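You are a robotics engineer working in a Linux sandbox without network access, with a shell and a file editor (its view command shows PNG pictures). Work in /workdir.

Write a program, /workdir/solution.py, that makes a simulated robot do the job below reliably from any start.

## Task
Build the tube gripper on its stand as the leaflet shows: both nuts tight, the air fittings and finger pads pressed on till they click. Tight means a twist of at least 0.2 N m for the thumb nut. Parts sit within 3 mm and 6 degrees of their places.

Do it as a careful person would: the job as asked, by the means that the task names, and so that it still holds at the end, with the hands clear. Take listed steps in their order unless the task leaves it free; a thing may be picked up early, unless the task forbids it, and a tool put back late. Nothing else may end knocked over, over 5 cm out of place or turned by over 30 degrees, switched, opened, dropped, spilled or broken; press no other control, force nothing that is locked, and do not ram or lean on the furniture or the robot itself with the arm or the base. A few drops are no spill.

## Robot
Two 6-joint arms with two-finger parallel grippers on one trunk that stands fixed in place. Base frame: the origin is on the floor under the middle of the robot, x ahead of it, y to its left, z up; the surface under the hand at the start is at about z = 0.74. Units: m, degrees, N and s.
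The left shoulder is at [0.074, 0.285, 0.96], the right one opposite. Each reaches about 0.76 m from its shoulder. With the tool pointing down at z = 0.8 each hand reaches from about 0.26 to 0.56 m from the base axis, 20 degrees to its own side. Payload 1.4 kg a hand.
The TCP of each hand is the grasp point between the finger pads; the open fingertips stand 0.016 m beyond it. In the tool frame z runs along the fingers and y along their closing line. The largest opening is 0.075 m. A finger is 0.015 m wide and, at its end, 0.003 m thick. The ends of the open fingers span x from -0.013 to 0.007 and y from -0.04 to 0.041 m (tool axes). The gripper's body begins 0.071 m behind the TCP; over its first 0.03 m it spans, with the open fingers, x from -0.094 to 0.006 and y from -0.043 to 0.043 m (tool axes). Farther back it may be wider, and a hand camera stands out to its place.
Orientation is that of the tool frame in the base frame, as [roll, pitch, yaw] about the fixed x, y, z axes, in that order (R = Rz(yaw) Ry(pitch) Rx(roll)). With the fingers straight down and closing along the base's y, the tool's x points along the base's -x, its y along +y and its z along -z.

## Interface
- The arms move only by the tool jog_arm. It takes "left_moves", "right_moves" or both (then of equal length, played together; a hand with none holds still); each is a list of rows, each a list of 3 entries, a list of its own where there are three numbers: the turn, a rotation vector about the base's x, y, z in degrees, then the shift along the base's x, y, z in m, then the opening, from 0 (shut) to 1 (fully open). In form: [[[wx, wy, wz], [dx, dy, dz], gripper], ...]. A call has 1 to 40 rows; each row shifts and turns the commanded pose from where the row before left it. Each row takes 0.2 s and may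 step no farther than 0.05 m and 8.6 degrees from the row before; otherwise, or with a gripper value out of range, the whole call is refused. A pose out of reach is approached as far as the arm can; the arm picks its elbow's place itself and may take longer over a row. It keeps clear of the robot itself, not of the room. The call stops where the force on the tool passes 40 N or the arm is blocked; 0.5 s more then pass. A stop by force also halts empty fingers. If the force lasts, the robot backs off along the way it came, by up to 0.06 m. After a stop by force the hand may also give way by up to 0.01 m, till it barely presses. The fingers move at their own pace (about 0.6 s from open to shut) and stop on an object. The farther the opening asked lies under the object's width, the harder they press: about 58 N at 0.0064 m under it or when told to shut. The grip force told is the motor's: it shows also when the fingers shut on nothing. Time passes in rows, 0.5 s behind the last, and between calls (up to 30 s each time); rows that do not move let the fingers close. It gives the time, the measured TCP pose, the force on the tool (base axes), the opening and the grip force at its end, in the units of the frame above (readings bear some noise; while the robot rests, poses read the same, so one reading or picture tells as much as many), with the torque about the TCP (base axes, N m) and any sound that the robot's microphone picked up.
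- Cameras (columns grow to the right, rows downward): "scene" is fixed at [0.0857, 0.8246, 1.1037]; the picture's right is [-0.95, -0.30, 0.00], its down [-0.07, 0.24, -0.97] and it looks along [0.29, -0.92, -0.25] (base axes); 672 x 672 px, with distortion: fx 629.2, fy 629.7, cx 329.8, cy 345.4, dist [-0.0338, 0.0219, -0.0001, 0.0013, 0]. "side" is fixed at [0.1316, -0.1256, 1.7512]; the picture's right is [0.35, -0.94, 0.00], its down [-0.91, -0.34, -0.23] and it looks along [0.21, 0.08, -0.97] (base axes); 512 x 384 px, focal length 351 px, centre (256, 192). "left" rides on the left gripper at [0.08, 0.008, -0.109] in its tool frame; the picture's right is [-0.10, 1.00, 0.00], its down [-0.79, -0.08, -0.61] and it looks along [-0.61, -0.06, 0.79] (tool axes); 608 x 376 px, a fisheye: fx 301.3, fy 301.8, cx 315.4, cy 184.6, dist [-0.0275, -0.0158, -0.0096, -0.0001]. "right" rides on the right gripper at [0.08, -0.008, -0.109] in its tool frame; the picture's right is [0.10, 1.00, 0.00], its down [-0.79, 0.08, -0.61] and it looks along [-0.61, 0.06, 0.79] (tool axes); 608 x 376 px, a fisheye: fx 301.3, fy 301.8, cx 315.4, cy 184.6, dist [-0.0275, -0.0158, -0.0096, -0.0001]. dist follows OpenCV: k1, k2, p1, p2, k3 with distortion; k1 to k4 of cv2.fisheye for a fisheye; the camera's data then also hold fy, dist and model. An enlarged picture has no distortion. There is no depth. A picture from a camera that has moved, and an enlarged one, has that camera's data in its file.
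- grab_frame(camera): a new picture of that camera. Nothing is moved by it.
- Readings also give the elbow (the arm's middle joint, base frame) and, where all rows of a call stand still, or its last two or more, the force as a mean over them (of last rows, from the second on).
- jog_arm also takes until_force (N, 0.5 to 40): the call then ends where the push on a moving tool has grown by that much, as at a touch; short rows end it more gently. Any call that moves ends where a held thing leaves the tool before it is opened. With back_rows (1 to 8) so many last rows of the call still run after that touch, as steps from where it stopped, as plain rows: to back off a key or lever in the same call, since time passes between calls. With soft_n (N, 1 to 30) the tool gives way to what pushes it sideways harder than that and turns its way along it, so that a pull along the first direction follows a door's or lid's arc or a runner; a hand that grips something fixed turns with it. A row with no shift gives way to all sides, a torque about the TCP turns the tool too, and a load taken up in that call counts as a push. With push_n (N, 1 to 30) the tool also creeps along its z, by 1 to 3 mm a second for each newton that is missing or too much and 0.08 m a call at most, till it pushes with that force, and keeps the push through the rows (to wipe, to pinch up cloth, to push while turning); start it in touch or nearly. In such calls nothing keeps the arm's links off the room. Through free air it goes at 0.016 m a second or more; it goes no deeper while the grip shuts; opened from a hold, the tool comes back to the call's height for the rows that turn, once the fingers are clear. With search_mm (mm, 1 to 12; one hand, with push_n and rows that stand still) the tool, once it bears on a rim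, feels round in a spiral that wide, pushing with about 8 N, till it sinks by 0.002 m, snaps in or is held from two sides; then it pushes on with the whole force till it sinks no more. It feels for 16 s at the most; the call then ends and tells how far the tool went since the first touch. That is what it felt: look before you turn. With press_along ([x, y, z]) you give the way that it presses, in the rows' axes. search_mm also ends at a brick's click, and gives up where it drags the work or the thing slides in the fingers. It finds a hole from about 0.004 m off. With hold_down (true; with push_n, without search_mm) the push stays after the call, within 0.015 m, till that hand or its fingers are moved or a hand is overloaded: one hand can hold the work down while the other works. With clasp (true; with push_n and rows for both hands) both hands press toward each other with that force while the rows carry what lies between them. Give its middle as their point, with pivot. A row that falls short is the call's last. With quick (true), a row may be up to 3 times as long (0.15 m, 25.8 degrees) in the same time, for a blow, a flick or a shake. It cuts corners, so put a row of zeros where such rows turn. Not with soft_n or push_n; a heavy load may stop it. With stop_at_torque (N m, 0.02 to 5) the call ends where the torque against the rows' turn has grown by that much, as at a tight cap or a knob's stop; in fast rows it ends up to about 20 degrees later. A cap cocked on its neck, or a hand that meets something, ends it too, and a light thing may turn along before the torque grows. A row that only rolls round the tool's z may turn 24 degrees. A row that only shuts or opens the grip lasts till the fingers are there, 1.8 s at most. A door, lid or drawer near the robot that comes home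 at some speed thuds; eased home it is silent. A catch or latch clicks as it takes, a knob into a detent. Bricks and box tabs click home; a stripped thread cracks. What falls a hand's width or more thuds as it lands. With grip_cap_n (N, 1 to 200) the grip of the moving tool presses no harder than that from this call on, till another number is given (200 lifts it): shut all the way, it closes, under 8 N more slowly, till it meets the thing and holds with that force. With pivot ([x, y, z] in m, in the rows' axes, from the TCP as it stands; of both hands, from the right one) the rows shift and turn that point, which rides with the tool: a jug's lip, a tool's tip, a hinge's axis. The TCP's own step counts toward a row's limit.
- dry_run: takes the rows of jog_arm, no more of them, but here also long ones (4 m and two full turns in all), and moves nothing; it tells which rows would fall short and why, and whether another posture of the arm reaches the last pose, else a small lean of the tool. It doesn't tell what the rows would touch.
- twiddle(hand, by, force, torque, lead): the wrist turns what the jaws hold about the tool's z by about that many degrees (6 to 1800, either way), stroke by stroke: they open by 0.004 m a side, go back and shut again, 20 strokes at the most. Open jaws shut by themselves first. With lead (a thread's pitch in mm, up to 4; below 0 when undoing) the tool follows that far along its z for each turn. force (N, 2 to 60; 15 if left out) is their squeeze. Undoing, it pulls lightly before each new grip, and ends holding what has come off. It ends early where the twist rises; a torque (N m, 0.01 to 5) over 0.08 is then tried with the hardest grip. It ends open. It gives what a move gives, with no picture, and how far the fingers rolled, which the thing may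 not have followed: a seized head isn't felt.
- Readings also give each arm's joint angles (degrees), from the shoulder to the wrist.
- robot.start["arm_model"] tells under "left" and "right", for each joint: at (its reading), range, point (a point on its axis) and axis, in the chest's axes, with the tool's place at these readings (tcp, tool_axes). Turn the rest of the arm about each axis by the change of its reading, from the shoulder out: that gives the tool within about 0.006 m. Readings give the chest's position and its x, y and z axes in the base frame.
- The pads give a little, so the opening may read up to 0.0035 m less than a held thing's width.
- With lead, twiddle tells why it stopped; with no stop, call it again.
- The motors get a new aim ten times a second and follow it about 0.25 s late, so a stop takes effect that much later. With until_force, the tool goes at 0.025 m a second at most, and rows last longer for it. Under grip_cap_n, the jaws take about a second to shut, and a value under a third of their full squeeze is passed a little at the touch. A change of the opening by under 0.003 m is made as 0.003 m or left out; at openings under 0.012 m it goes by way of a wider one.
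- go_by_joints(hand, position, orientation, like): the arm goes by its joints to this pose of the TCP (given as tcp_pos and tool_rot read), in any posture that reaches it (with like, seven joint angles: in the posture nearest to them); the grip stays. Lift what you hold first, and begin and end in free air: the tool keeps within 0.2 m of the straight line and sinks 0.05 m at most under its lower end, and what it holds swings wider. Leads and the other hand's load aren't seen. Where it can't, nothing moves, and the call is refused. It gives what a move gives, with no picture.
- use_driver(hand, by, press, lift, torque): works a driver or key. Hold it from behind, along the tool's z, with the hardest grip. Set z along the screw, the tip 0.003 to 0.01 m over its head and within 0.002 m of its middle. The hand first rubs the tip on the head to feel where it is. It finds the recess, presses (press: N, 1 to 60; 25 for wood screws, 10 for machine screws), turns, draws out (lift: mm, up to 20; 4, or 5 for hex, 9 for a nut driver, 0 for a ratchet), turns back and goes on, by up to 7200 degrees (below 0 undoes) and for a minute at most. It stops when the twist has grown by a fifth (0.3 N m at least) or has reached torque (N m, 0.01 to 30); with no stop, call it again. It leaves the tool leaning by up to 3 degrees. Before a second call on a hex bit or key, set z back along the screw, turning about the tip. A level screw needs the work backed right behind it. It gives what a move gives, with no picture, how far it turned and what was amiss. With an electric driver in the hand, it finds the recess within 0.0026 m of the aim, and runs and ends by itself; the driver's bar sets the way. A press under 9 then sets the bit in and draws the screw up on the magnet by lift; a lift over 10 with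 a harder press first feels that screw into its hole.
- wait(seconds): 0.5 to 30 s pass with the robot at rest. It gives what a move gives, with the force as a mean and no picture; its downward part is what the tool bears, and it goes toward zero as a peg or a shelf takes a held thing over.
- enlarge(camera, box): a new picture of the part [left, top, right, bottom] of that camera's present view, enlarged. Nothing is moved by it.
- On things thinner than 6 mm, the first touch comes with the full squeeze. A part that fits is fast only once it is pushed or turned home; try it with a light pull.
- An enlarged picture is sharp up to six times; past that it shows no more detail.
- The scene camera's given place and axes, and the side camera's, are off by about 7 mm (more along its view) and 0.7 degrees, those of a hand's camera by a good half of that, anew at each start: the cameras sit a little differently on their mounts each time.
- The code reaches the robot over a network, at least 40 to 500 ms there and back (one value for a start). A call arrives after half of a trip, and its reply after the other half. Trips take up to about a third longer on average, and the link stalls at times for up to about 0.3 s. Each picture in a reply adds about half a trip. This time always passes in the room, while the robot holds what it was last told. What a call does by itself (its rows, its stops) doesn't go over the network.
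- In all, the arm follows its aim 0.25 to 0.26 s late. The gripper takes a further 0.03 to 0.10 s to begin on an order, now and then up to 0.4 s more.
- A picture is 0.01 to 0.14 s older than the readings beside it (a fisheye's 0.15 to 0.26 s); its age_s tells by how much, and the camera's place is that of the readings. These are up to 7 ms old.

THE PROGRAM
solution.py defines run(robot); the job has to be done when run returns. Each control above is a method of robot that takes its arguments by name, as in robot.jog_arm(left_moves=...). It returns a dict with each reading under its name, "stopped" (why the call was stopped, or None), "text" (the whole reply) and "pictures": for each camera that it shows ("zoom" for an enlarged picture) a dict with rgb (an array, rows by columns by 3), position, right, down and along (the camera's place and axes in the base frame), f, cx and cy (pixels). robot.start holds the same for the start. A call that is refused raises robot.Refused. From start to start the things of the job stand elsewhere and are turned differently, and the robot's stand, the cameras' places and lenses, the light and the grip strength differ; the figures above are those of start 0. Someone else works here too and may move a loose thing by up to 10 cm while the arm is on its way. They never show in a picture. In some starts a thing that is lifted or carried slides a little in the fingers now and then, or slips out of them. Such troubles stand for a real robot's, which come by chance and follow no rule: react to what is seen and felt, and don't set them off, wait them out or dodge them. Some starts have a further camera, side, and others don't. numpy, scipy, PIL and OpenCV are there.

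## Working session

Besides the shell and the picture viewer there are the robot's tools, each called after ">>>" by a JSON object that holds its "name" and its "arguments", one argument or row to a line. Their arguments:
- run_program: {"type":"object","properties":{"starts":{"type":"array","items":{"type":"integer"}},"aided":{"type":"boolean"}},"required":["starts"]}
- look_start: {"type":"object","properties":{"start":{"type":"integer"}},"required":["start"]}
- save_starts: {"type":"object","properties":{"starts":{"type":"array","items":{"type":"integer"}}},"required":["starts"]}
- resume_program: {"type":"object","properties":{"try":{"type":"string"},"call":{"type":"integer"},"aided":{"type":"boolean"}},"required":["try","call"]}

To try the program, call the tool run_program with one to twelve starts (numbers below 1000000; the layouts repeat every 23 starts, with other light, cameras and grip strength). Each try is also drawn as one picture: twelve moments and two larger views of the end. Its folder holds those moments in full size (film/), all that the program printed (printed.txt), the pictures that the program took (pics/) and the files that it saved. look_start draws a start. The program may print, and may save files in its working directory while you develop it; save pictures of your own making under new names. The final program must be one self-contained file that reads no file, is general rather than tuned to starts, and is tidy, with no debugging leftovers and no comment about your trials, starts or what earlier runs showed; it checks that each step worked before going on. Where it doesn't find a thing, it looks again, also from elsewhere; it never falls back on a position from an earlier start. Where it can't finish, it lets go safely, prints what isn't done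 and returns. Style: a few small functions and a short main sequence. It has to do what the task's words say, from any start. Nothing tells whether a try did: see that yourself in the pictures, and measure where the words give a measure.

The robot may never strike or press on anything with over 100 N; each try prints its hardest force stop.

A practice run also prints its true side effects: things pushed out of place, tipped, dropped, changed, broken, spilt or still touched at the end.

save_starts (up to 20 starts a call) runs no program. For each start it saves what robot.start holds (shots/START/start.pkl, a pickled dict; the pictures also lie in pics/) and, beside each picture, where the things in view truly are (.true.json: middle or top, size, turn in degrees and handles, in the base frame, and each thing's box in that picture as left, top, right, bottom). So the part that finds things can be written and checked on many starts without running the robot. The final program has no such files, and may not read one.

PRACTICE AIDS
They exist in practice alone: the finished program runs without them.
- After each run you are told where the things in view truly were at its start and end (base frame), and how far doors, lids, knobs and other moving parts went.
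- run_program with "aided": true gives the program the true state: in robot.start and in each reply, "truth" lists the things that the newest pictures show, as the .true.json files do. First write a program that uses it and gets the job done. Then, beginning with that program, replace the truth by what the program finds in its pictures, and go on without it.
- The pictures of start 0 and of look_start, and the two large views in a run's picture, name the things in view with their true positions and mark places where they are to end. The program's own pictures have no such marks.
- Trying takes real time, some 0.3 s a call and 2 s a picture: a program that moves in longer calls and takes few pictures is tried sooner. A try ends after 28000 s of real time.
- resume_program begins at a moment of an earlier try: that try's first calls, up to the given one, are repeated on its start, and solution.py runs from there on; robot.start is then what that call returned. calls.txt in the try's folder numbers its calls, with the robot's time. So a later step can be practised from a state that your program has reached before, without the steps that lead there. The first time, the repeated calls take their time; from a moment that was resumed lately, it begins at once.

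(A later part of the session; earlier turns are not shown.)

```bash
cd /workdir && cat src/d_vision.py src/e_find.py
```

```text
# ---------------------------------------------------------------- seeing

def ramp(value, zero, one):
    return np.clip((value - zero) / (one - zero), 0, 1)


def tones(rgb, board):
    """Redness, blueness and lightness, as logarithms relative to the colour of the board."""
    r, g, b = np.moveaxis(np.log((rgb + 8) / (board + 8)), -1, 0)
    return r - g, b - g, (r + g + b) / 3


def colours(rgb, board):
    """How well pixels agree with each of the kit's colours."""
    red, blue, light = tones(rgb, board)
    plain = ramp(abs(red + 0.1), 0.3, 0.2) * ramp(abs(blue - 0.15), 0.35, 0.25)
    brass = ramp(blue, -0.1, -0.35) * ramp(red, 0.45, 0.3)
    return np.array([0 * red, plain * ramp(blue, 0.05, 0.18), plain * ramp(light, -0.2, -0.6), brass, brass,
                     ramp(red, 0.3, 0.45) * ramp(blue, -0.08, -0.2), ramp(red, 0.2, 0.4) * ramp(blue, -0.18, -0.06),
                     ramp(blue, 0.38, 0.55)])


class View:
    """An enlarged picture of a hand camera, with the arm's state when it was taken."""

    def __init__(self, picture, arm):
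        self.rgb = cv2.GaussianBlur(picture["rgb"].astype(np.float32), (0, 0), 0.9)
        self.f, self.centre = picture["f"], np.array([picture["cx"], picture["cy"]]) - 0.5
        self.arm, self.q, self.width = arm, arm.q.copy(), arm.width
        self.locate()

    def locate(self):
        self.tool = self.arm.tool(self.q)
        self.camera = self.tool @ self.arm.mount
        self.eye, self.layers = self.camera[:3, 3], {}
        self.hand = [planes - [0, 0, 0, 1.2] for planes in hand(round(self.width)).planes_at(self.tool)[:-3]]

    def pixels(self, points):
        c = (points - self.eye) @ self.camera[:3, :3]
        return self.centre + self.f * c[..., :2] / c[..., 2:].clip(1)

    def points(self, pixels, z):
        """Where the rays of pixels meet the height z."""
        rays = np.c_[pixels - self.centre, np.full(len(pixels), self.f)] @ self.camera[:3, :3].T
        return self.eye + rays * ((z - self.eye[2]) / rays[:, 2].clip(max=-1))[:, None]

    def zoom(self, point):
        """Pixels to a millimetre at that point."""
        return self.f / max(20, (point - self.eye) @ self.camera[:3, 2])

    def shows(self, points, blockers=()):
        inside = (abs(self.pixels(points) / self.rgb.shape[1::-1] - 0.5) < 0.49).all(1)
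        inside[inside] = ~hidden(self.hand + list(blockers), points[inside], self.eye)
        return inside

    def sample(self, pixels):
        return cv2.remap(self.rgb, pixels.astype(np.float32), None, cv2.INTER_LINEAR, borderMode=cv2.BORDER_REPLICATE)

    def maps(self, scale):
        """The shrunken picture as maps from 0 to 255: one for each colour, then edges of eight directions."""
        if scale not in self.layers:
            small = cv2.resize(self.rgb, None, fx=1 / scale, fy=1 / scale, interpolation=cv2.INTER_AREA)
            level = 8 * (small.mean(2, keepdims=True) + 30)
            gx, gy = cv2.Sobel(small, -1, 1, 0) / level, cv2.Sobel(small, -1, 0, 1) / level
            cos, sin = (gx * gx - gy * gy).sum(2), 2 * (gx * gy).sum(2)
            strength, turn = 1 - 1 / (1 + np.hypot(cos, sin) / 0.02 ** 2), np.arctan2(sin, cos)
            edges = [cv2.GaussianBlur(strength * np.cos(turn - k * np.pi / 4).clip(0) ** 2, (0, 0), 0.7)
                     for k in range(8)]
            stack = np.uint8(255 * np.concatenate([colours(small, self.arm.board_colour), edges]))
            self.layers[scale] = np.pad(stack, ((0, 0), (40, 40), (40, 40)))
        return self.layers[scale]


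def outline(view, shape, T, blockers, most=500):
    """The edge points that the view shows: in the shape's frame, as pixels, with their normals and lengths there."""
    points, along, first, second = np.hsplit(shape.edges, 4)
    sight = place(inv(T), view.eye[None]) - points
    a, b = (sight * first).sum(1) > 0, (sight * second).sum(1) > 0
    rounded = abs((first * second).sum(1) - 0.95) < 0.0495
    keep = np.flatnonzero(np.where(rounded, a ^ b, a | b))
    skip = 1 + len(keep) // most
    keep = keep[::skip][view.shows(place(T, points[keep[::skip]]), shape.planes_at(T) + list(blockers))]
    pixels = view.pixels(place(T, points[keep]))
    tangent = view.pixels(place(T, points[keep] + along[keep])) - pixels
    return points[keep], pixels, unit(tangent[:, ::-1] * [-1, 1]), norm(tangent, axis=1) * shape.step * skip


def patches(view, shape, T, blockers, most=120):
    """Pixels at which the view should show the shape's coloured faces, and those colours."""
    points, normals, colour = place(T, shape.faces[:, :3]), shape.faces[:, 3:6] @ T[:3, :3].T, shape.faces[:, 6]
    area = np.cumsum((unit(view.eye - points) * normals).sum(1).clip(0) * (colour != ANY))
    keep = np.searchsorted(area, np.linspace(0, area[-1], most + 2)[1:-1] if area[-1] else [])
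    keep = keep[view.shows(points[keep], shape.planes_at(T) + list(blockers))]
    return view.pixels(points[keep]), colour[keep].astype(int)


def slide(view, shape, T, reach, blockers=(), grain=1.0):
    """Shifts a pose across the view, by up to reach, to where edges and colours match best. Gives match and pose."""
    _, pixels, normals, lengths = outline(view, shape, T, blockers, 200)
    if len(pixels) < 12:
        return 0, T
    zoom = view.zoom(place(T, shape.middle[None])[0])
    scale = int(2 ** np.clip(max(round(np.log2(zoom * grain)), np.ceil(np.log2(zoom * reach / 38))), 0, 4))
    r = min(39, int(reach * zoom / scale) + 1)
    windows = np.lib.stride_tricks.sliding_window_view(view.maps(scale), (2 * r + 1,) * 2, (1, 2))

    def match(pixels, layers, weights):
        u, v = ((pixels + 0.5) // scale).astype(int).T + 40 - r
        return np.tensordot(np.float32(weights / (255 * weights.sum() + 1e-9)), windows[layers, v, u], 1)

    spots, colour = patches(view, shape, T, blockers, 60)
    total = match(pixels, 8 + np.round(heading(normals) / 22.5).astype(int) % 8, lengths)
    total += 0.5 * match(spots, colour, np.ones(len(spots)))
    _, best, _, spot = cv2.minMaxLoc(total)
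    return best, at(*view.camera[:3, :2] @ (np.array(spot) - r) * scale / zoom) @ T


def seek_edges(view, pixels, normals, reach):
    """For each pixel, the offset to the likeliest edge along its normal and how clear that edge is."""
    steps = np.arange(-reach - 2, reach + 3)
    line = pixels[:, None] + steps[:, None] * normals[:, None]
    profile = sum(view.sample(line + side * normals[:, None, ::-1] * [-1, 1]) for side in (-1.5, 0, 1.5)) / 3
    slope = norm(profile[:, 2:] - profile[:, :-2], axis=2) / 2
    contrast = slope[:, 1:-1] / (profile[:, 2:-2].mean(2) + 30)
    peaks = (slope[:, 1:-1] >= slope[:, 2:]) & (slope[:, 1:-1] >= slope[:, :-2])
    merit = peaks * (contrast.clip(max=0.06) + 0.1 * contrast) * np.exp(-(steps[2:-2] / reach) ** 2)
    i, j = np.arange(len(pixels)), merit.argmax(1)
    a, b, c = slope[i, j], slope[i, j + 1], slope[i, j + 2]
    offset = steps[j + 2] + np.clip((a - c) / (2 * (a - 2 * b + c) - 1e-9), -0.5, 0.5)
    return offset, peaks[i, j] * ramp(contrast[i, j], 0.008, 0.03)


Fit = collections.namedtuple("Fit", "merit support colour T cov")


def refine(view, shape, T, prior, cov, blockers=(), reaches=(8, 5, 3, 2)):
    """Fits a shape's pose to the edges in a view, from T, given a prior pose and its covariance."""
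    trust = inv(cov)
    for reach in reaches:
        points, pixels, normals, lengths = outline(view, shape, T, blockers)
        if len(points) < 12:
            return Fit(-1e9, 0, 0, prior, cov)
        offset, clear = seek_edges(view, pixels, normals, reach)
        relative = inv(view.camera) @ T
        c = place(relative, points)
        push = view.f / c[:, 2:] * np.c_[normals, -(normals * c[:, :2]).sum(1) / c[:, 2]] @ relative[:3, :3]
        J, step, pull = np.c_[np.radians(np.cross(points, push)), push], np.zeros(6), trust @ gap(T, prior)
        share = lengths * min(1 / 8, 80 / lengths.sum())
        for _ in range(6):
            weight = share * clear / (1 + ((offset - J @ step) / (0.25 * reach + 0.3)) ** 2)
            total = J.T * weight @ J + trust
            step = solve(total, J.T * weight @ offset + pull)
        T = T @ nudge(step)
    zoom = view.zoom(place(T, shape.middle[None])[0])
    support = np.average(clear * np.exp(-((offset - J @ step) / max(1, 0.3 * zoom)) ** 2), weights=lengths)
    spots, colour = patches(view, shape, T, blockers)
    agreement = 1
    if len(spots):
        agreement = colours(view.sample(spots[None])[0], view.arm.board_colour)[colour, np.arange(len(spots))].mean()
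    return Fit((support + 0.5 * agreement - 0.7) * lengths.sum() / zoom, support, agreement, T, inv(total))


def spread(turn, shift):
    """The covariance of a pose that is known to within a turn and a shift."""
    return np.diag(np.r_[turn * np.ones(3), shift * np.ones(3)] ** 2)


# ---------------------------------------------------------------- finding things

Kind = collections.namedtuple("Kind", "colour size support rests spins weight")
UPRIGHT, INVERTED, ON_FACE, ON_SIDE = (0, 0, 0), (0, 180, 0), (0, 90, 0), (90, 0, 0)
FITTING_RESTS = ((ON_FACE, 360), ((0, 103, 0), 360), (INVERTED, 1))

# The colour that gives a part away and the size of that patch, the edge support that a true match reaches, the
# ways it may rest (a tilt, and the range of headings that differ), how often it repeats round z, and its weight.
KINDS = {
    "stand": Kind(YELLOW, 50, 0.45, ((UPRIGHT, 360),), 1, 0),
    "body": Kind(ANY, 70, 0.45, ((UPRIGHT, 360), ((44, 0, 0), 360), ((-51, 0, 0), 360)), 1, 5),
    "spacer": Kind(BLUE, 70, 0.5, ((UPRIGHT, 360),), 1, 2.5),
    "red fitting": Kind(RED, 13, 0.4, FITTING_RESTS, 24, 0),
    "blue fitting": Kind(BLUE, 13, 0.4, FITTING_RESTS, 24, 0),
    "pad": Kind(ORANGE, 18, 0.4, ((UPRIGHT, 180), (INVERTED, 180), (ON_FACE, 360), (ON_SIDE, 360)), 2, 0),
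    "nut": Kind(GOLD, 20, 0.4, ((UPRIGHT, 1), (INVERTED, 1), *(((0, t, 0), 360) for t in (25, 50, 70, 90))), 24, 0),
    "sensor": Kind(YELLOW, 8, 0.45, ((UPRIGHT, 180), (ON_FACE, 360), (ON_SIDE, 360)), 2, 0),
    "finger": Kind(BLACK, 18, 0.5, ((UPRIGHT, 180), (ON_FACE, 180), (ON_SIDE, 180)), 2, 0),
    "dowel": Kind(ANY, 8, 0.45, ((UPRIGHT, 1), (ON_FACE, 180)), 24, 0),
}


class Thing:
    def __init__(self, kind, T):
        self.kind, self.T = kind, T

    @property
    def shape(self):
        return SHAPES[self.kind]

    def middle(self, T=None):
        return place(self.T if T is None else T, self.shape.middle[None])[0]

    def planes(self):
        return self.shape.planes_at(self.T)


def planes_of(things):
    return [planes for thing in things for planes in thing.planes()]


def blockers_of(view, things, point, radius):
    """The solids of those things that may stand between the view and a ball round the point."""
    near = []
    for thing in things:
        way, offset = unit(view.eye - point), thing.middle() - point
        if norm(offset - way * max(0, offset @ way)) < radius + thing.shape.radius:
            near.append(thing)
    return planes_of(near)


@functools.cache
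def rests(kind):
    """For each way in which a thing may lie, its poses by heading: touching z = 0, with its middle on the z axis."""
    shape, step = SHAPES[kind], 8 if SHAPES[kind].radius > 50 else 15
    ways = [spin(Z, np.arange(0, span, step)) @ pose(tilt) @ at(*-shape.middle) for tilt, span in KINDS[kind].rests]
    return [at(z=-place(turns, shape.corners)[..., 2].min(1)) @ turns for turns in ways]


def alike(shape, A, B):
    """Whether two poses are turned the same, but for the shape's symmetry."""
    a, b = ((shape.corners - shape.middle) @ T[:3, :3].T for T in (A, B))
    return norm(a[:, None] - b, axis=2).min(1).max() < 0.18 * shape.radius


def free_pixels(view, things):
    """The half-size picture's pixels that neither the hand nor known things, nor the board's rim, account for."""
    mask = np.ones(np.array(view.rgb.shape[:2]) // 2, np.uint8)
    pieces = [place(view.tool, corners) for corners, _ in hand(round(view.width)).solids[:-3]]
    for thing in things:
        solids = [place(thing.T, corners) for corners, _ in thing.shape.solids]
        pieces += solids[1:] if thing.kind == "board" else solids
    for corners in pieces:
        if ((corners - view.eye) @ view.camera[:3, 2] > 5).all():
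            cv2.fillConvexPoly(mask, cv2.convexHull(np.int32(view.pixels(corners) / 2)), 0)
    return cv2.erode(mask, np.ones((5, 5), np.uint8))


def seeds(view, kind, things):
    """Pixels near which something unaccounted for might be of this kind, each with its strength."""
    maps = view.maps(2)[:, 40:-40, 40:-40] / np.float32(255)
    colour, size = KINDS[kind][:2]
    edges = maps[8:] * free_pixels(view, things)
    size *= view.zoom(view.points(np.array([view.rgb.shape[1::-1]]) / 2, BOARD)[0]) / 2
    if colour == ANY:
        blurred = np.array([cv2.GaussianBlur(layer, (0, 0), size / 2) for layer in edges])
        cue = 6 * np.sqrt(blurred[:4] * blurred[4:]).max(0)
    else:
        cue = cv2.GaussianBlur(maps[colour] * free_pixels(view, things), (0, 0), size / 2.5)
    peaks = (cue == cv2.dilate(cue, np.ones((int(size) | 1,) * 2, np.uint8))) & (cue > 0.13)
    return [(cue[v, u], np.array([u, v]) * 2 + 0.5) for v, u in np.argwhere(peaks)]


def telling(kind):
    """The middle of the faces whose colour gives a kind away."""
    faces, colour = SHAPES[kind].faces, KINDS[kind].colour
    return faces[(faces[:, 6] == colour) | (colour == ANY), :3].mean(0)


def identify(view, kind, pixel, floor, blockers):
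    """The fits of a kind, in the ways it may rest on the floor, that best explain the view round a pixel."""
    shape, guesses = SHAPES[kind], []
    reach, grain = 0.5 * KINDS[kind].size + 6, min(2.5, 0.4 + shape.radius / 40)
    for turns in rests(kind):
        anchors = place(turns, telling(kind)[None])[:, 0]
        poses = at(*(view.points(pixel[None], floor + anchors[0, 2]) - anchors).T) @ turns
        guesses += sorted((slide(view, shape, T, reach, blockers, grain) for T in poses), key=lambda pair: -pair[0])[:4]
    guesses.sort(key=lambda guess: -guess[0])
    fits = [refine(view, shape, T, T, spread(6, 5), blockers) for match, T in guesses if match > 0.8 * guesses[0][0]]
    return sorted(fits, key=lambda fit: -fit.merit)


def plausible(kind, fit, stricter=0):
    return fit.support > KINDS[kind].support + stricter and fit.colour > 0.35


def find_board(views, blockers):
    """The board's pose, from where the views show its colour rather than the table's, and then from its edges."""
    grid = np.stack(np.meshgrid(np.arange(4, 600, 6.0), np.arange(4, 600, 6.0)), -1).reshape(-1, 2)
    points = np.vstack([view.points(grid, BOARD) for view in views])
    red, blue, light = np.hstack([tones(view.sample(grid[None])[0], view.arm.board_colour) for view in views])
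    vote = ((abs(blue) < 0.06) * 1.0 - (abs(blue - 0.15) < 0.06)) * (abs(red + 0.04) < 0.09) * (light > -0.5)
    best, bins = (-np.inf, None), [np.arange(-1000, 1000, 5)] * 2
    for yaw in np.arange(-105, -75):
        x, y, _ = place(spin(Z, -yaw), points).T
        cells = np.histogram2d(x, y, bins, weights=vote)[0] / (np.histogram2d(x, y, bins)[0] + 0.1)
        _, score, _, (j, i) = cv2.minMaxLoc(cv2.blur(cells, (65, 121)))
        best = max(best, (score, spin(Z, yaw) @ at(5 * i - 997.5, 5 * j - 997.5, BOARD)), key=lambda pair: pair[0])
    T, cov = best[1], spread([0.1, 0.1, 1.5], [6, 6, 0.5])
    for reaches, view in itertools.product(((12, 8, 5), (5, 3, 2)), views):
        fit = refine(view, SHAPES["board"], T, T, cov + spread([0.01, 0.01, 0.1], [0.7, 0.7, 0.1]), blockers, reaches)
        if fit.support > 0.4:
            T, cov = fit.T, fit.cov
    return at(*T[:2, 3], BOARD) @ spin(Z, heading(T[:3, 0]))
```

```bash
cd /workdir && cat src/f_arm.py src/g_space.py
```

```text
# ---------------------------------------------------------------- the arms

class Arm:
    """One arm: what it reads, what it was last told, what it holds, and the corrections found by calibration."""

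    def __init__(self, robot, side):
        self.robot, self.side, self.sign = robot, side, 1 if side == "left" else -1
        self.base = np.array([60, 300 * self.sign, 960])
        self.offset, self.board_colour = np.zeros(6), np.array([130, 120, 95])
        self.load, self.hold, self.opening, self.adrift = None, None, 75, False
        self.read(robot.start)
        self.relax()
        self.told, picture = self.tool(self.q), robot.start["pictures"][side]
        axes = Rotation.from_matrix(np.c_[picture["right"], picture["down"], picture["along"]])
        self.mount = inv(self.tool(self.q)) @ pose(axes.as_rotvec(degrees=True), 1000 * np.array(picture["position"]))

    def read(self, reply):
        turn = Rotation.from_euler("xyz", reply[self.side + "_tool_rot"], degrees=True).as_rotvec(degrees=True)
        self.q = joints(self.base, pose(turn, 1000 * np.array(reply[self.side + "_tcp_pos"])))
        self.width = 1000 * reply[self.side + "_width"]
        if self.load:
            self.load.T = self.tool(self.q) @ self.hold
        return reply

    def relax(self):
        """Makes the pose that the arm has got to the one that it is meant to have."""
        self.goal, self.bias = self.q, np.zeros(6)

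    def tool(self, q):
        return frames(self.base, q + self.offset)[-1]

    def reach(self, T):
        return joints(self.base, T) - self.offset

    def strain(self, q, point, force, twist):
        """How far the soft joints give to a force at a point and a twist."""
        chain = np.array(frames(self.base, q + self.offset))
        axes = (chain[:6, :3, :3] @ AXES[..., None])[..., 0]
        return (axes * (np.cross(point - chain[:6, :3, 3], force) + twist)).sum(1) / STIFFNESS

    def command(self, q, force=(0, 0, 0), twist=(0, 0, 0)):
        """What the joints must be told so that at q they carry the load and exert a force and a twist with it."""
        point = self.load.middle(self.tool(q) @ self.hold) if self.load else self.tool(q)[:3, 3]
        force = force + Z * (KINDS[self.load.kind].weight if self.load else 0)
        return np.clip(q + self.bias + self.strain(q, point, force, twist), LOW + [0, 0, 14, 0, 0, 0], HIGH)

    def anchor(self):
        """In free air, makes sure again of what the joints are told."""
        reply = self.read(self.robot.wait(seconds=0.5))
        self.told, self.adrift = frames(self.base, self.q)[-1], False
        self.read(self.robot.go_by_joints(hand=self.side, position=reply[self.side + "_tcp_pos"],
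                                          orientation=reply[self.side + "_tool_rot"], like=reply[self.side + "_joint angles"]))

    def row(self, q):
        """The row that leads on to a command. It is rounded here as the robot would, so that no error adds up."""
        T = frames(self.base, q)[-1]
        turn = Rotation.from_matrix(T[:3, :3] @ self.told[:3, :3].T).as_rotvec(degrees=True).round(2)
        shift = ((T - self.told)[:3, 3] / 1000).round(4)
        self.told = pose(turn, self.told[:3, 3] + 1000 * shift) @ at(*-self.told[:3, 3]) @ self.told
        return [turn.tolist(), shift.tolist(), self.opening / 75]

    def drive(self, *commands, pace=40):
        """Runs through commands: joint angles, at pace mm a row, or an opening. Gives the last reply."""
        if any(np.isnan(command).any() for command in commands):
            raise Trouble(f"a pose is beyond the {self.side} arm's reach")
        rows, last = [], joints(self.base, self.told)
        for command in commands:
            if np.ndim(command) == 0:
                self.opening = min(command, 75)
                rows.append([[0, 0, 0], [0, 0, 0], self.opening / 75])
            else:
                poses = frames(self.base, np.linspace(last, command, 11))[-1]
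                turn, shift = 10 * norm(gap(poses[:-1], poses[1:]).reshape(-1, 2, 3), axis=2).max(0)
                rows += map(self.row, np.linspace(last, command, 2 + int(max(turn / 8.3, shift / pace)))[1:])
                last = command
        for i in range(0, len(rows), 40):
            reply = self.read(self.robot.jog_arm(**{self.side + "_moves": rows[i:i + 40]}))
            if reply["stopped"]:
                self.told, self.adrift = frames(self.base, self.q)[-1], True
                self.relax()
                raise Trouble(f"the {self.side} arm stopped: {reply['stopped']}")
        return reply

    def glide(self, T, pace=20, force=(0, 0, 0)):
        """Moves the tool straight to a pose."""
        start = self.tool(self.goal)
        way = gap(start, T)
        shares = np.linspace(0, 1, 2 + int(norm(way[3:]) / pace))[1:, None]
        path = self.reach(start @ nudge(shares * way))
        commands = [self.command(q, share * force) for q, share in zip(path, shares)]
        if not np.isnan(path).any():
            self.goal = path[-1]
        return self.drive(*commands, pace=max(pace, 12))

    def settle(self, T, within, tries=5):
        """Moves to a pose in free air and works off what friction and sag leave."""
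        self.glide(T)
        for _ in range(tries):
            error = (T - self.tool(self.q))[:3, 3] * [1, 1, 0.6]
            if norm(error) < within:
                break
            self.bias = np.clip(self.bias + 0.8 * (self.goal - self.q), -3, 3)
            self.drive(self.command(self.goal))

    def shoot(self, point, radius):
        """A view of the ball round a point, taken at rest."""
        self.read(self.robot.wait(seconds=0.5))
        seen = place(inv(self.tool(self.q) @ self.mount), point[None])[0]
        u, v = np.clip([315, 185] + 297 * np.radians(angle(seen, Z)) * unit(seen[:2]), 40, [568, 336])
        half = np.clip(297 * np.arctan(radius / norm(seen)), 40, min(150, u, 608 - u))
        box = [int(u - half), int(v - min(half, v, 376 - v)), int(u + half), int(v + min(half, v, 376 - v))]
        return View(self.robot.enlarge(camera=self.side, box=box)["pictures"]["zoom"], self)


# ---------------------------------------------------------------- free space

def cells(points):
    """The rows and columns of the 2 mm grid that covers the table."""
    return (points[..., 0] * 0.5 + 50.5).astype(int).clip(0, 549), (points[..., 1] * 0.5 + 400.5).astype(int).clip(0, 799)


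@functools.cache
def hand_points(width):
    """Points on the hand: closely spaced ones near the fingertips, and coarser ones on the rest."""
    solids = hand(width).solids
    shapes = Shape(solids[:4], step=3.5), Shape(solids[4:], step=9)
    return [np.float32(np.vstack([shape.corners, shape.edges[:, :3], shape.faces[:, :3]])) for shape in shapes]


class Relief:
    """The height of whatever is topmost, all over the table."""

    def __init__(self, things, least=TABLE):
        self.maps = {0: np.full((550, 800), least, np.float32)}
        for thing in things:
            for (corners, _), planes in zip(thing.shape.solids, thing.planes()):
                rows, columns = cells(place(thing.T, corners))
                window = np.s_[rows.min():rows.max() + 1, columns.min():columns.max() + 1]
                ground = 2.0 * np.moveaxis(np.mgrid[window], 0, -1) - [100, 800]
                slope = planes[:, 2] + 1e-9
                levels = -(ground @ planes[:, :2].T + planes[:, 3]) / slope
                top, bottom = levels[..., slope > 0].min(-1), levels[..., slope < 0].max(-1)
                self.maps[0][window] = np.maximum(self.maps[0][window], np.where(top > bottom, top, 0))

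    def height(self, points, margin=0):
        """The greatest height within the margin of each point; the least one for a margin below zero."""
        if margin not in self.maps:
            disc = cv2.getStructuringElement(cv2.MORPH_ELLIPSE, (abs(margin) | 1,) * 2)
            self.maps[margin] = (cv2.dilate if margin > 0 else cv2.erode)(self.maps[0], disc)
        return self.maps[margin][cells(points)]

    def headroom(self, T, points, margin=0):
        """For each pose, how far the points could sink."""
        parts = (place(np.float32(T[i:i + 100]), np.float32(points)) for i in range(0, len(T), 100))
        return np.concatenate([[]] + [(part[..., 2] - self.height(part, margin)).min(1) for part in parts])

    def clears(self, T, width, margin, above=0):
        """For each tool pose, whether the hand keeps that margin sideways and that height above things."""
        tips, rest = hand_points(round(width))
        free = np.ones(len(T), bool)
        for points, more in ((tips[:32], 0), (rest[::8], 4), (tips, 0), (rest, 4)):
            free[free] = self.headroom(T[free], points, margin + more) > above + more
        return free


def route(arm, relief, goal):
    """Joint poses that lead to the goal, with the arm raised at the shoulder as far as need be."""
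    raises = sorted(itertools.product((0, 5, 11, 19, 30), repeat=2), key=sum)
    for margin, (first, last) in itertools.product((16, 8, 2), raises):
        stops = np.array([arm.goal, arm.goal, goal, goal]) - np.outer([0, first, last, 0], np.eye(6)[1])
        path = arm.tool(np.linspace(stops[1], stops[2], 3 + int(abs(stops[2] - stops[1]).max() / 3)))
        if relief.clears(path, max(arm.width, arm.opening), margin, margin).all() and (
                not arm.load or relief.headroom(path @ arm.hold, arm.load.shape.edges[::3, :3], margin).min() > margin):
            return [stop for stop, used in zip(stops[1:], (first, last, True)) if used]
    raise Trouble(f"the {arm.side} arm has no free way")


class Bench:
    """The two arms and the things that are known to be on the table."""

    def __init__(self, robot):
        self.arms = [Arm(robot, side) for side in ("left", "right")]
        self.things = [Thing("robot", np.eye(4))]
        self.assembly = []

    def all(self, kind):
        return [thing for thing in self.things if thing.kind == kind]

    def one(self, kind):
        return self.all(kind)[0]

    def without(self, *things):
        return [thing for thing in self.things if thing not in things]

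    def relief(self, *without):
        """The relief of all that is not in a hand; while the body is not found, it could stand anywhere."""
        return Relief(self.without(*without, *(arm.load for arm in self.arms)), TABLE if self.all("body") else 870)

    def put(self, thing, T):
        """Corrects the pose of a thing, and with it those of all that is built together with it."""
        shift = T @ inv(thing.T)
        for member in self.assembly if thing in self.assembly else [thing]:
            member.T = shift @ member.T

    def travel(self, arm, goal, opening=None):
        """Takes an arm to a joint pose in free air, with the other one out of its way."""
        for other in self.arms:
            rest = np.array([50 * other.sign, -12, 108, 72, 0, 0])
            if other is not arm and abs(other.goal - rest).max() > 5:
                self.swing(other, rest)
        self.swing(arm, goal, opening)

    def swing(self, arm, goal, opening=None):
        if np.isnan(goal).any():
            raise Trouble(f"a pose is beyond the {arm.side} arm's reach")
        if arm.adrift:
            arm.anchor()
        arm.opening = arm.opening if opening is None else opening
        stops, arm.bias = route(arm, self.relief(), goal), np.zeros(6)
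        arm.drive(*map(arm.command, stops), pace=30 if arm.load else 45)
        arm.goal = goal
```

```bash
cd /workdir && cat src/h_look.py src/i_plan.py
```

```text
# ---------------------------------------------------------------- looking round

def look(bench, point, radius, distance, azimuth=0, slant=20, arms=None):
    """A view of a point past shut fingers, from as near that azimuth and slant as an arm gets."""
    azimuths, slants, factors = np.mgrid[-100:101:10, 3:76:8, 0.85:1.2:0.15].reshape(3, -1)
    relief, options = bench.relief(), []
    others = planes_of(thing for thing in bench.things if outside(thing.planes(), point) > 8)
    for arm in arms or [arm for arm in bench.arms if not arm.load]:
        T = downward(heading(point - arm.base) + azimuths, slants - 19)
        eyes = point - (distance * factors)[:, None] * (T[:, :3, :3] @ unit(np.array([-0.33, 0, 0.94])))
        T[:, :3, 3] = eyes - T[:, :3, :3] @ arm.mount[:3, 3]
        q = arm.reach(T)
        cost = (0.5 * abs(azimuths - azimuth) + abs(slants - slant) + 60 * abs(factors - 1)
                + 0.08 * abs(q - arm.goal).sum(1) + 60 * hidden(others, eyes, point))
        fine = np.flatnonzero((leeway(q) > 5) & (T[:, 1, 3] * arm.sign > -160))
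        options += [(cost[i], arm, q[i]) for i in fine[relief.clears(T[fine], 0, 16, 20)]]
    if not options:
        raise Trouble("no camera gets a view")
    _, arm, q = min(options, key=lambda option: option[0])
    bench.travel(arm, q, 0)
    return arm.shoot(point, radius)


def fit_mount(bench, arm):
    """Finds how the camera sits on the hand from where it sees the fingertips."""
    bench.travel(arm, arm.reach(at(340, 400 * arm.sign, 985) @ downward(20 * arm.sign)))
    T, cov = np.eye(4), spread(0.3, 3.5)
    for opening in (75, 26):
        arm.drive(opening, opening)
        view = arm.shoot(arm.tool(arm.q)[:3, 3], 62)
        view.camera, view.eye, view.hand = arm.mount, arm.mount[:3, 3], []
        shape = fingertips(arm.width)
        start = slide(view, shape, T, 10 if opening == 75 else 2)[1]
        fit = refine(view, shape, start, T, cov, (), (12, 8, 5, 3, 2))
        if fit.support > 0.3:
            T, cov = fit.T, fit.cov + spread(0.01, 0.2)
    arm.mount = inv(T) @ arm.mount


def adjust(arms, mounts, sightings, guess):
    """Solves for the joints' offsets, the cameras' mounts and the stand's pose from sightings of the stand."""
    views, seen, covs = zip(*sightings)
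    which = np.array([arms.index(view.arm) for view in views])
    bases, q = np.array([view.arm.base for view in views]).T, np.array([view.q for view in views])

    def misfit(x):
        own = x[:24].reshape(2, 12)[which]
        cameras = frames(bases, q + own[:, :6])[-1] @ nudge(own[:, 6:]) @ mounts[which]
        return gap(np.array(seen), inv(cameras) @ guess @ nudge(x[24:]))

    x, prior = np.zeros(30), np.r_[[1.3, 0.7, 0.7, 1.7, 1.3, 3, *[0.3] * 6] * 2, 0.3, 0.3, 5, 20, 20, 1] ** -2
    for round_ in range(5):
        errors = misfit(x)
        J = np.stack([misfit(x + step) - errors for step in np.eye(30) / 1e3], -1) * 1e3
        total, pull = np.diag(prior), -prior * x
        for arm, error, rows, cov in zip(which, errors, J, covs):
            play = 0.1 * rows[:, 12 * arm:12 * arm + 6]
            weight = inv(cov + play @ play.T)
            weight /= 1 + (round_ > 1) * (error @ weight @ error) / 15
            total, pull = total + rows.T @ weight @ rows, pull - rows.T @ weight @ error
        x += solve(total, pull)
    for arm, mount, own in zip(arms, mounts, x[:24].reshape(2, 12)):
        arm.offset, arm.mount = own[:6], nudge(own[6:]) @ mount
    return guess @ nudge(x[24:])


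def spot_stand(views, things):
    """The stand's pose from the view that shows it best."""
    fits = []
    for view in views:
        for _, pixel in sorted(seeds(view, "stand", things), key=lambda seed: -seed[0])[:2]:
            fits += [fit for fit in identify(view, "stand", pixel, BOARD + 3, ()) if plausible("stand", fit)]
    if not fits:
        raise Trouble("the stand is not to be seen")
    T = max(fits, key=lambda fit: fit.merit).T
    return at(*T[:2, 3], BOARD + 31) @ spin(Z, heading(T[:3, 0]))


def calibrate(bench):
    """Calibrates both arms and their cameras on the stand, and finds the board."""
    views = []
    for arm, sides in zip(bench.arms, ((390, 160), (-170, 50))):
        fit_mount(bench, arm)
        views += [look(bench, np.array([460, y, BOARD]), 260, 400, arms=[arm]) for y in sides]
        arm.board_colour = np.median(views[-1].rgb.reshape(-1, 3), 0)
    stand = Thing("stand", spot_stand(views, []))
    guess, mounts, sightings = stand.T, np.array([arm.mount for arm in bench.arms]), {}
    for arm in bench.arms[::-1]:
        for azimuth, slant, distance in ((80, 20, 300), (50, 45, 280), (0, 50, 330), (-50, 45, 280), (-80, 20, 300)):
            views.append(look(bench, stand.middle(), 135, distance, azimuth, slant, [arm]))
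    for reach, view in itertools.product((35, 6), views):
        view.locate()
        if view.shows(place(stand.T, stand.shape.corners)).mean() > 0.5:
            fit = match(view, stand, (), reach, spread(5, 20))
            if fit.support > 0.45:
                sightings[view] = view, inv(view.camera) @ fit.T, fit.cov
                stand.T = adjust(bench.arms, mounts, sightings.values(), guess)
    if min(sum(view.arm is arm for view in sightings) for arm in bench.arms) < 3:
        raise Trouble("the arms could not be calibrated")
    for view in views:
        view.locate()
    around = place(stand.T, ring(1, -31, corners=90) * [270, 200, 1] - 10 * Y)
    for arm in bench.arms:
        rgb = np.vstack([view.sample(view.pixels(around)[None])[0][view.shows(around)] for view in views if view.arm is arm])
        warmth = rgb[:, 0] / (rgb[:, 2] + 1)
        arm.board_colour = np.median(rgb[warmth > np.percentile(warmth, 40)], 0)
    board = find_board(views[:4], stand.planes())
    bench.things += [Thing("board", board), Thing("neighbours", board), stand]
    bench.assembly.append(stand)


def match(view, thing, others, reach, cov):
    """Fits a thing that should be within reach of where it is thought to be."""
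    shape, blockers = thing.shape, blockers_of(view, others, thing.middle(), thing.shape.radius + reach)
    grain = min(2.5, 0.3 + reach / 15)
    turns = (0, -4, 4) if reach > 20 else (0,)
    starts = [slide(view, shape, thing.T @ spin(Z, turn), reach, blockers, grain)[1] for turn in turns] + [thing.T]
    return max((refine(view, shape, T, thing.T, cov, blockers) for T in starts), key=lambda fit: fit.merit)


def seat(bench, thing, view):
    """Moves a loose thing along the line of sight till it rests on what is under it."""
    relief, way = bench.relief(thing), unit(thing.middle() - view.eye)
    above = relief.headroom(thing.T[None], thing.shape.edges[:, :3], -4)[0]
    if abs(above) < 5:
        thing.T = at(*way * above / max(0.6, -way[2])) @ thing.T


def sweep(bench, attempt=0):
    """Views that cover the board and the table round it."""
    board, shift = bench.one("board").T, 25 * attempt
    spots = [(x + shift, y - shift / 2, 0) for x, ys in zip((-260, -90, 80, 250), itertools.cycle(((-90, 130), (130, -90))))
             for y in ys]
    return [look(bench, point, 135, 330, (0, 50, -50)[attempt % 3]) for point in place(board, np.array(spots))]


def on_table(bench, point):
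    x, y, _ = place(inv(bench.one("board").T), point[None])[0]
    return abs(x) < 420 and -195 < y < 270


def candidates(bench, kind, views):
    """Things of a kind that the views may show and that are not known yet, the likeliest first."""
    floor = Relief(bench.all("board"))
    found = [(2, Thing(kind, bench.one("board").T @ at(x, 35))) for x in (135, 180) if kind == "sensor"]
    cues = [(cue, view, pixel, view.points(pixel[None], BOARD + 10)[0])
            for view in views for cue, pixel in seeds(view, kind, bench.things)]
    cues = sorted((cue for cue in cues if on_table(bench, cue[3])), key=lambda cue: -cue[0])
    for _, view, pixel, point in cues[:40 if kind == "dowel" else 8]:
        if not any(score > 0.9 and hidden(thing.planes(), view.points(pixel[None], 700), view.eye, 3)[0]
                   for score, thing in found):
            fits = identify(view, kind, pixel, min(floor.height(point), BOARD), blockers_of(view, bench.things, point, 40))
            if fits and plausible(kind, fits[0]):
                thing = Thing(kind, fits[0].T)
                found.append((fits[0].support + 0.3 * fits[0].colour - doubt(view, thing, bench.things), thing))
    return [thing for _, thing in sorted(found, key=lambda pair: -pair[0])]


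def doubt(view, thing, things):
    """What speaks against a match: that part of it is out of the picture, or that it lies in clutter."""
    corners = place(thing.T, thing.shape.corners)
    hull, zoom = cv2.convexHull(np.int32(view.pixels(corners) / 2)), view.zoom(thing.middle()) / 2
    band = np.zeros(np.array(view.rgb.shape[:2]) // 2, np.uint8)
    cv2.polylines(band, [hull], True, 1, int(18 * zoom))
    cv2.polylines(band, [hull], True, 0, int(5 * zoom))
    cv2.fillConvexPoly(band, hull, 0)
    edges = view.maps(2)[8:, 40:-40, 40:-40].max(0) * free_pixels(view, things) / 255
    return (1 - view.shows(corners).mean()) + (edges * band).sum() / (band.sum() + 1)


def inspect(bench, thing):
    """Looks closely at a supposed thing, from more sides till it is clear how it lies. Tells whether it is there."""
    shape, kind, others = thing.shape, thing.kind, bench.without(thing)
    floor, views, poses = min(Relief(bench.all("board")).height(thing.middle()), BOARD), [], [thing.T]
    for azimuth, slant in ((0, 30), (70, 45), (-70, 45)):
        view = look(bench, thing.middle(), shape.radius + 20, 165 + 1.3 * shape.radius, azimuth, slant)
        views.append(view)
        blockers = blockers_of(view, others, thing.middle(), shape.radius + 20)
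        pixel = view.pixels(place(thing.T, telling(kind)[None]))[0]
        poses += [fit.T for fit in identify(view, kind, pixel, floor, blockers)[:6]]
        table = [[match(view, Thing(kind, T), others, 5, spread(4, 4)) for view in views] for T in poses]
        merits = [sum(fit.merit for fit in row) for row in table]
        best = max(table[np.argmax(merits)], key=lambda fit: fit.support)
        if not plausible(kind, best, 0.1):
            return False
        thing.T = best.T
        seat(bench, thing, views[[fit is best for fit in table[np.argmax(merits)]].index(True)])
        rivals = [merit for merit, row in zip(merits, table) if not alike(shape, row[0].T, best.T)]
        if max(merits) > max(rivals, default=0) + 0.2 * best.merit:
            break
    return min(doubt(view, thing, others) for view in views) < 0.4


def find(bench, kind, count, views):
    """Adds things of a kind till that many are known. Gives the last views, of which it takes more if need be."""
    for attempt in range(1, 5):
        refuted = []
        for thing in candidates(bench, kind, views):
            point = thing.middle()
            taken = outside(planes_of(other for other in bench.things if other.kind in KINDS), point) < 2
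            if len(bench.all(kind)) < count and not taken and all(norm(point - old) > 12 for old in refuted):
                refuted.append(point)
                if inspect(bench, thing) and all(norm(thing.middle() - other.middle()) > 7 for other in bench.things):
                    bench.things.append(thing)
        if len(bench.all(kind)) >= count:
            return views
        views = sweep(bench, attempt)
    raise Trouble(f"no {kind} is to be seen")


def survey(bench):
    views = sweep(bench)
    for kind in list(KINDS)[1:]:
        views = find(bench, kind, 1 if kind in ("body", "spacer") or "fitting" in kind else 2, views)


# ---------------------------------------------------------------- choosing grips

# Where a part may be gripped: the part's axis along which the fingers close, the width there, the point, and a cost.
FITTING_HOLDS = (("y", 13.3, (0, 0, 29), 0), ("y", 13.3, (0, 0, 35), 2), ("y", 15, (0, 0, 12), 5), ("z", 37.7, (0, 0, 18.8), 7))
HOLDS = {
    "dowel": (("y", 8, (0, 0, 25), 0), ("y", 8, (0, 0, 20), 0.5), ("y", 8, (0, 0, 7), 3), ("z", 32, (0, 0, 16), 5)),
    "spacer": [("y", 44, (x, 0, 6), abs(x) / 20) for x in (0, -25, 25, -50, 50)],
    "body": (("x", 42, (0, 0, 100), 0), ("x", 42, (0, 0, 87), 0.3), ("y", 29.6, (0, 0, 59), 1.5)),
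    "nut": (("y", 25.5, (0, 0, 10.5), 0), ("z", 16, (0, 0, 8), 5)),
    "sensor": (("y", 8, (0, 0, 37), 0), ("x", 10, (0, 0, 37), 0), ("z", 44, (0, 0, 22), 6)),
    "red fitting": FITTING_HOLDS,
    "blue fitting": FITTING_HOLDS,
    "finger": (("y", 20, (0, 0, 24), 0), ("x", 16, (0, 0, 24), 0), ("z", 34, (0, 0, 17), 4)),
    "pad": (("y", 20, (0, 0, 11), 0), ("x", 16, (0, 0, 11), 0), ("z", 20, (0, 0, 10), 3)),
}
CLOSINGS = {"x": (0, 0, 90), "y": (0, 0, 0), "z": (90, 0, 0)}
TOUCHES = ((0, 8, 0), (0, 12, 0.5), (3.5, 13, 1.5), (-4, 13, 1.5))  # x and z on the finger's face, and a cost
ROOMS = ((16, 6, 0), (11, 2, 2), (6, 0, 6))  # opening beyond the width, margin round the hand, and a cost
REGRIP, RISE = 6, 45
Move = collections.namedtuple("Move", "arm grip width opening T release final")


@functools.cache
def grips(kind):
    """The tool's poses in the part's frame, by grip and by the part's symmetry, with each grip's width and cost."""
    spins, rows = KINDS[kind].spins, []
    for (axis, width, point, cost), (x, z, more), lean, flip in itertools.product(
            HOLDS[kind], TOUCHES, range(-180, 180, 15), (0, 180)):
        if (flip and spins > 1 and axis != "z") or (lean and spins > 2 and axis == "z"):
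            continue
        G = at(*point) @ pose(CLOSINGS[axis]) @ spin(Z, flip) @ spin(Y, 180 - lean) @ at(-x, 0, -z)
        points = place(G, np.vstack(hand_points(round(width + 2)))[::2])
        if outside(SHAPES[kind].planes, points).min() > 0 and (kind != "body" or x == 0):
            rows.append((spin(Z, np.arange(spins) * 360 / spins) @ G, width, cost + more))
    return [np.array(column) for column in zip(*rows)]


def rate(arm, relief, kind, poses, leaning, rise=RISE):
    """For each pose of a part and each grip: the cost, the best of the alike grips, and the opening."""
    G, widths, costs = grips(kind)
    slope, down = np.einsum("nj,kvja->ankv", poses[:, 2, :3], G[..., :3, 1:3])
    n, k, v = np.nonzero((down < -0.2) & (abs(slope) < 0.7))
    T = poses[n] @ G[k, v]
    room = np.minimum(leeway(arm.reach(T)), leeway(arm.reach(at(z=rise) @ T)))
    cost = costs[k] + (angle(T[:, :3, 2], -Z) / leaning) ** 2 + (18 - room).clip(0) / 5 + 8 * slope[n, k, v] ** 2
    table, openings = np.full(down.shape, np.inf), np.zeros(down.shape)
    for width, (more, margin, dearer) in itertools.product(np.unique(widths), ROOMS):
        i = np.flatnonzero((widths[k] == width) & (room > 3) & np.isinf(table[n, k, v]))
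        i = i[relief.clears(T[i], width + more, margin)]
        table[n[i], k[i], v[i]], openings[n[i], k[i], v[i]] = cost[i] + dearer, width + more
    best = table.argmin(2)[..., None]
    return table.min(2), best[..., 0], np.take_along_axis(openings, best, 2)[..., 0]


def resting_places(bench, relief, thing):
    """Poses in which a thing could be put down: flat, clear of others and handy for the arms."""
    shape, board = thing.shape, bench.one("board").T
    spots = place(board, np.mgrid[-400:301:10, -140:141:10, 0:1].reshape(3, -1).T)
    spots, chosen = spots[spots[:, 0] > 265], set()
    for margin in (int(shape.radius) + 28, int(0.5 * shape.radius) + 12):
        flat = spots[relief.height(spots, margin) - relief.height(spots, -margin) < 1]
        for handy in ((400, 300), (400, -300), (330, 0), (400, 130), (400, -130)):
            chosen |= {tuple(spot) for spot in flat[np.argsort(norm(flat[:, :2] - handy, axis=1))[:1]]}
        if len(chosen) > 2 and shape.radius < 50:
            break
    spots = np.array(sorted(chosen)).reshape(-1, 3)
    spots[:, 2] = relief.height(spots)
    turns = np.vstack(rests(thing.kind))
    turns = turns[(abs(turns[:, 2, :3]).max(1) > 0.999) & (heading(turns[:, :3, 0] + turns[:, :3, 2]).round() % 2 == 0)]
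    poses = (at(*spots.T)[:, None] @ turns).reshape(-1, 4, 4)
    low = place(poses, shape.edges[::4, :3])
    return poses[(relief.height(low, 8).max(1) - relief.height(low, -4).min(1)) < 1]


def plan(bench, thing, goals, rise, leaning=30):
    """The next move for a thing: to one of the goals, or to a resting place from where another grip gets it there."""
    relief, (G, widths, _) = bench.relief(thing), grips(thing.kind)

    def both(poses, *details):
        return [np.hstack(tables) for tables in zip(*(rate(arm, relief, thing.kind, poses, *details) for arm in bench.arms))]

    here, poses = both(thing.T[None], 50), np.array(goals)
    there = both(poses, leaning, rise)
    total = here[0] + there[0]
    if not total.min() < there[0].min() + REGRIP + 3:
        stages = resting_places(bench, relief, thing)
        if len(stages):
            between, onward = both(stages, 50), there[0].min(0)
            for _ in range(2):
                via = between[0] + REGRIP + (between[0] + onward).min(1, keepdims=True)
                onward = np.minimum(onward, via.min(0))
            total, poses = np.vstack([total, here[0] + via]), np.vstack([poses, stages])
            there = [np.vstack(pair) for pair in zip(there, between)]
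    if np.isinf(total.min()):
        raise Trouble(f"no grip gets the {thing.kind} to its place")
    n, column = np.unravel_index(total.argmin(), total.shape)
    k = column % len(G)
    grip = G[k, here[1][0, column]]
    return Move(bench.arms[column // len(G)], grip, widths[k], here[2][0, column],
                poses[n] @ G[k, there[1][n, column]] @ inv(grip), there[2][n, column], n < len(goals))
```

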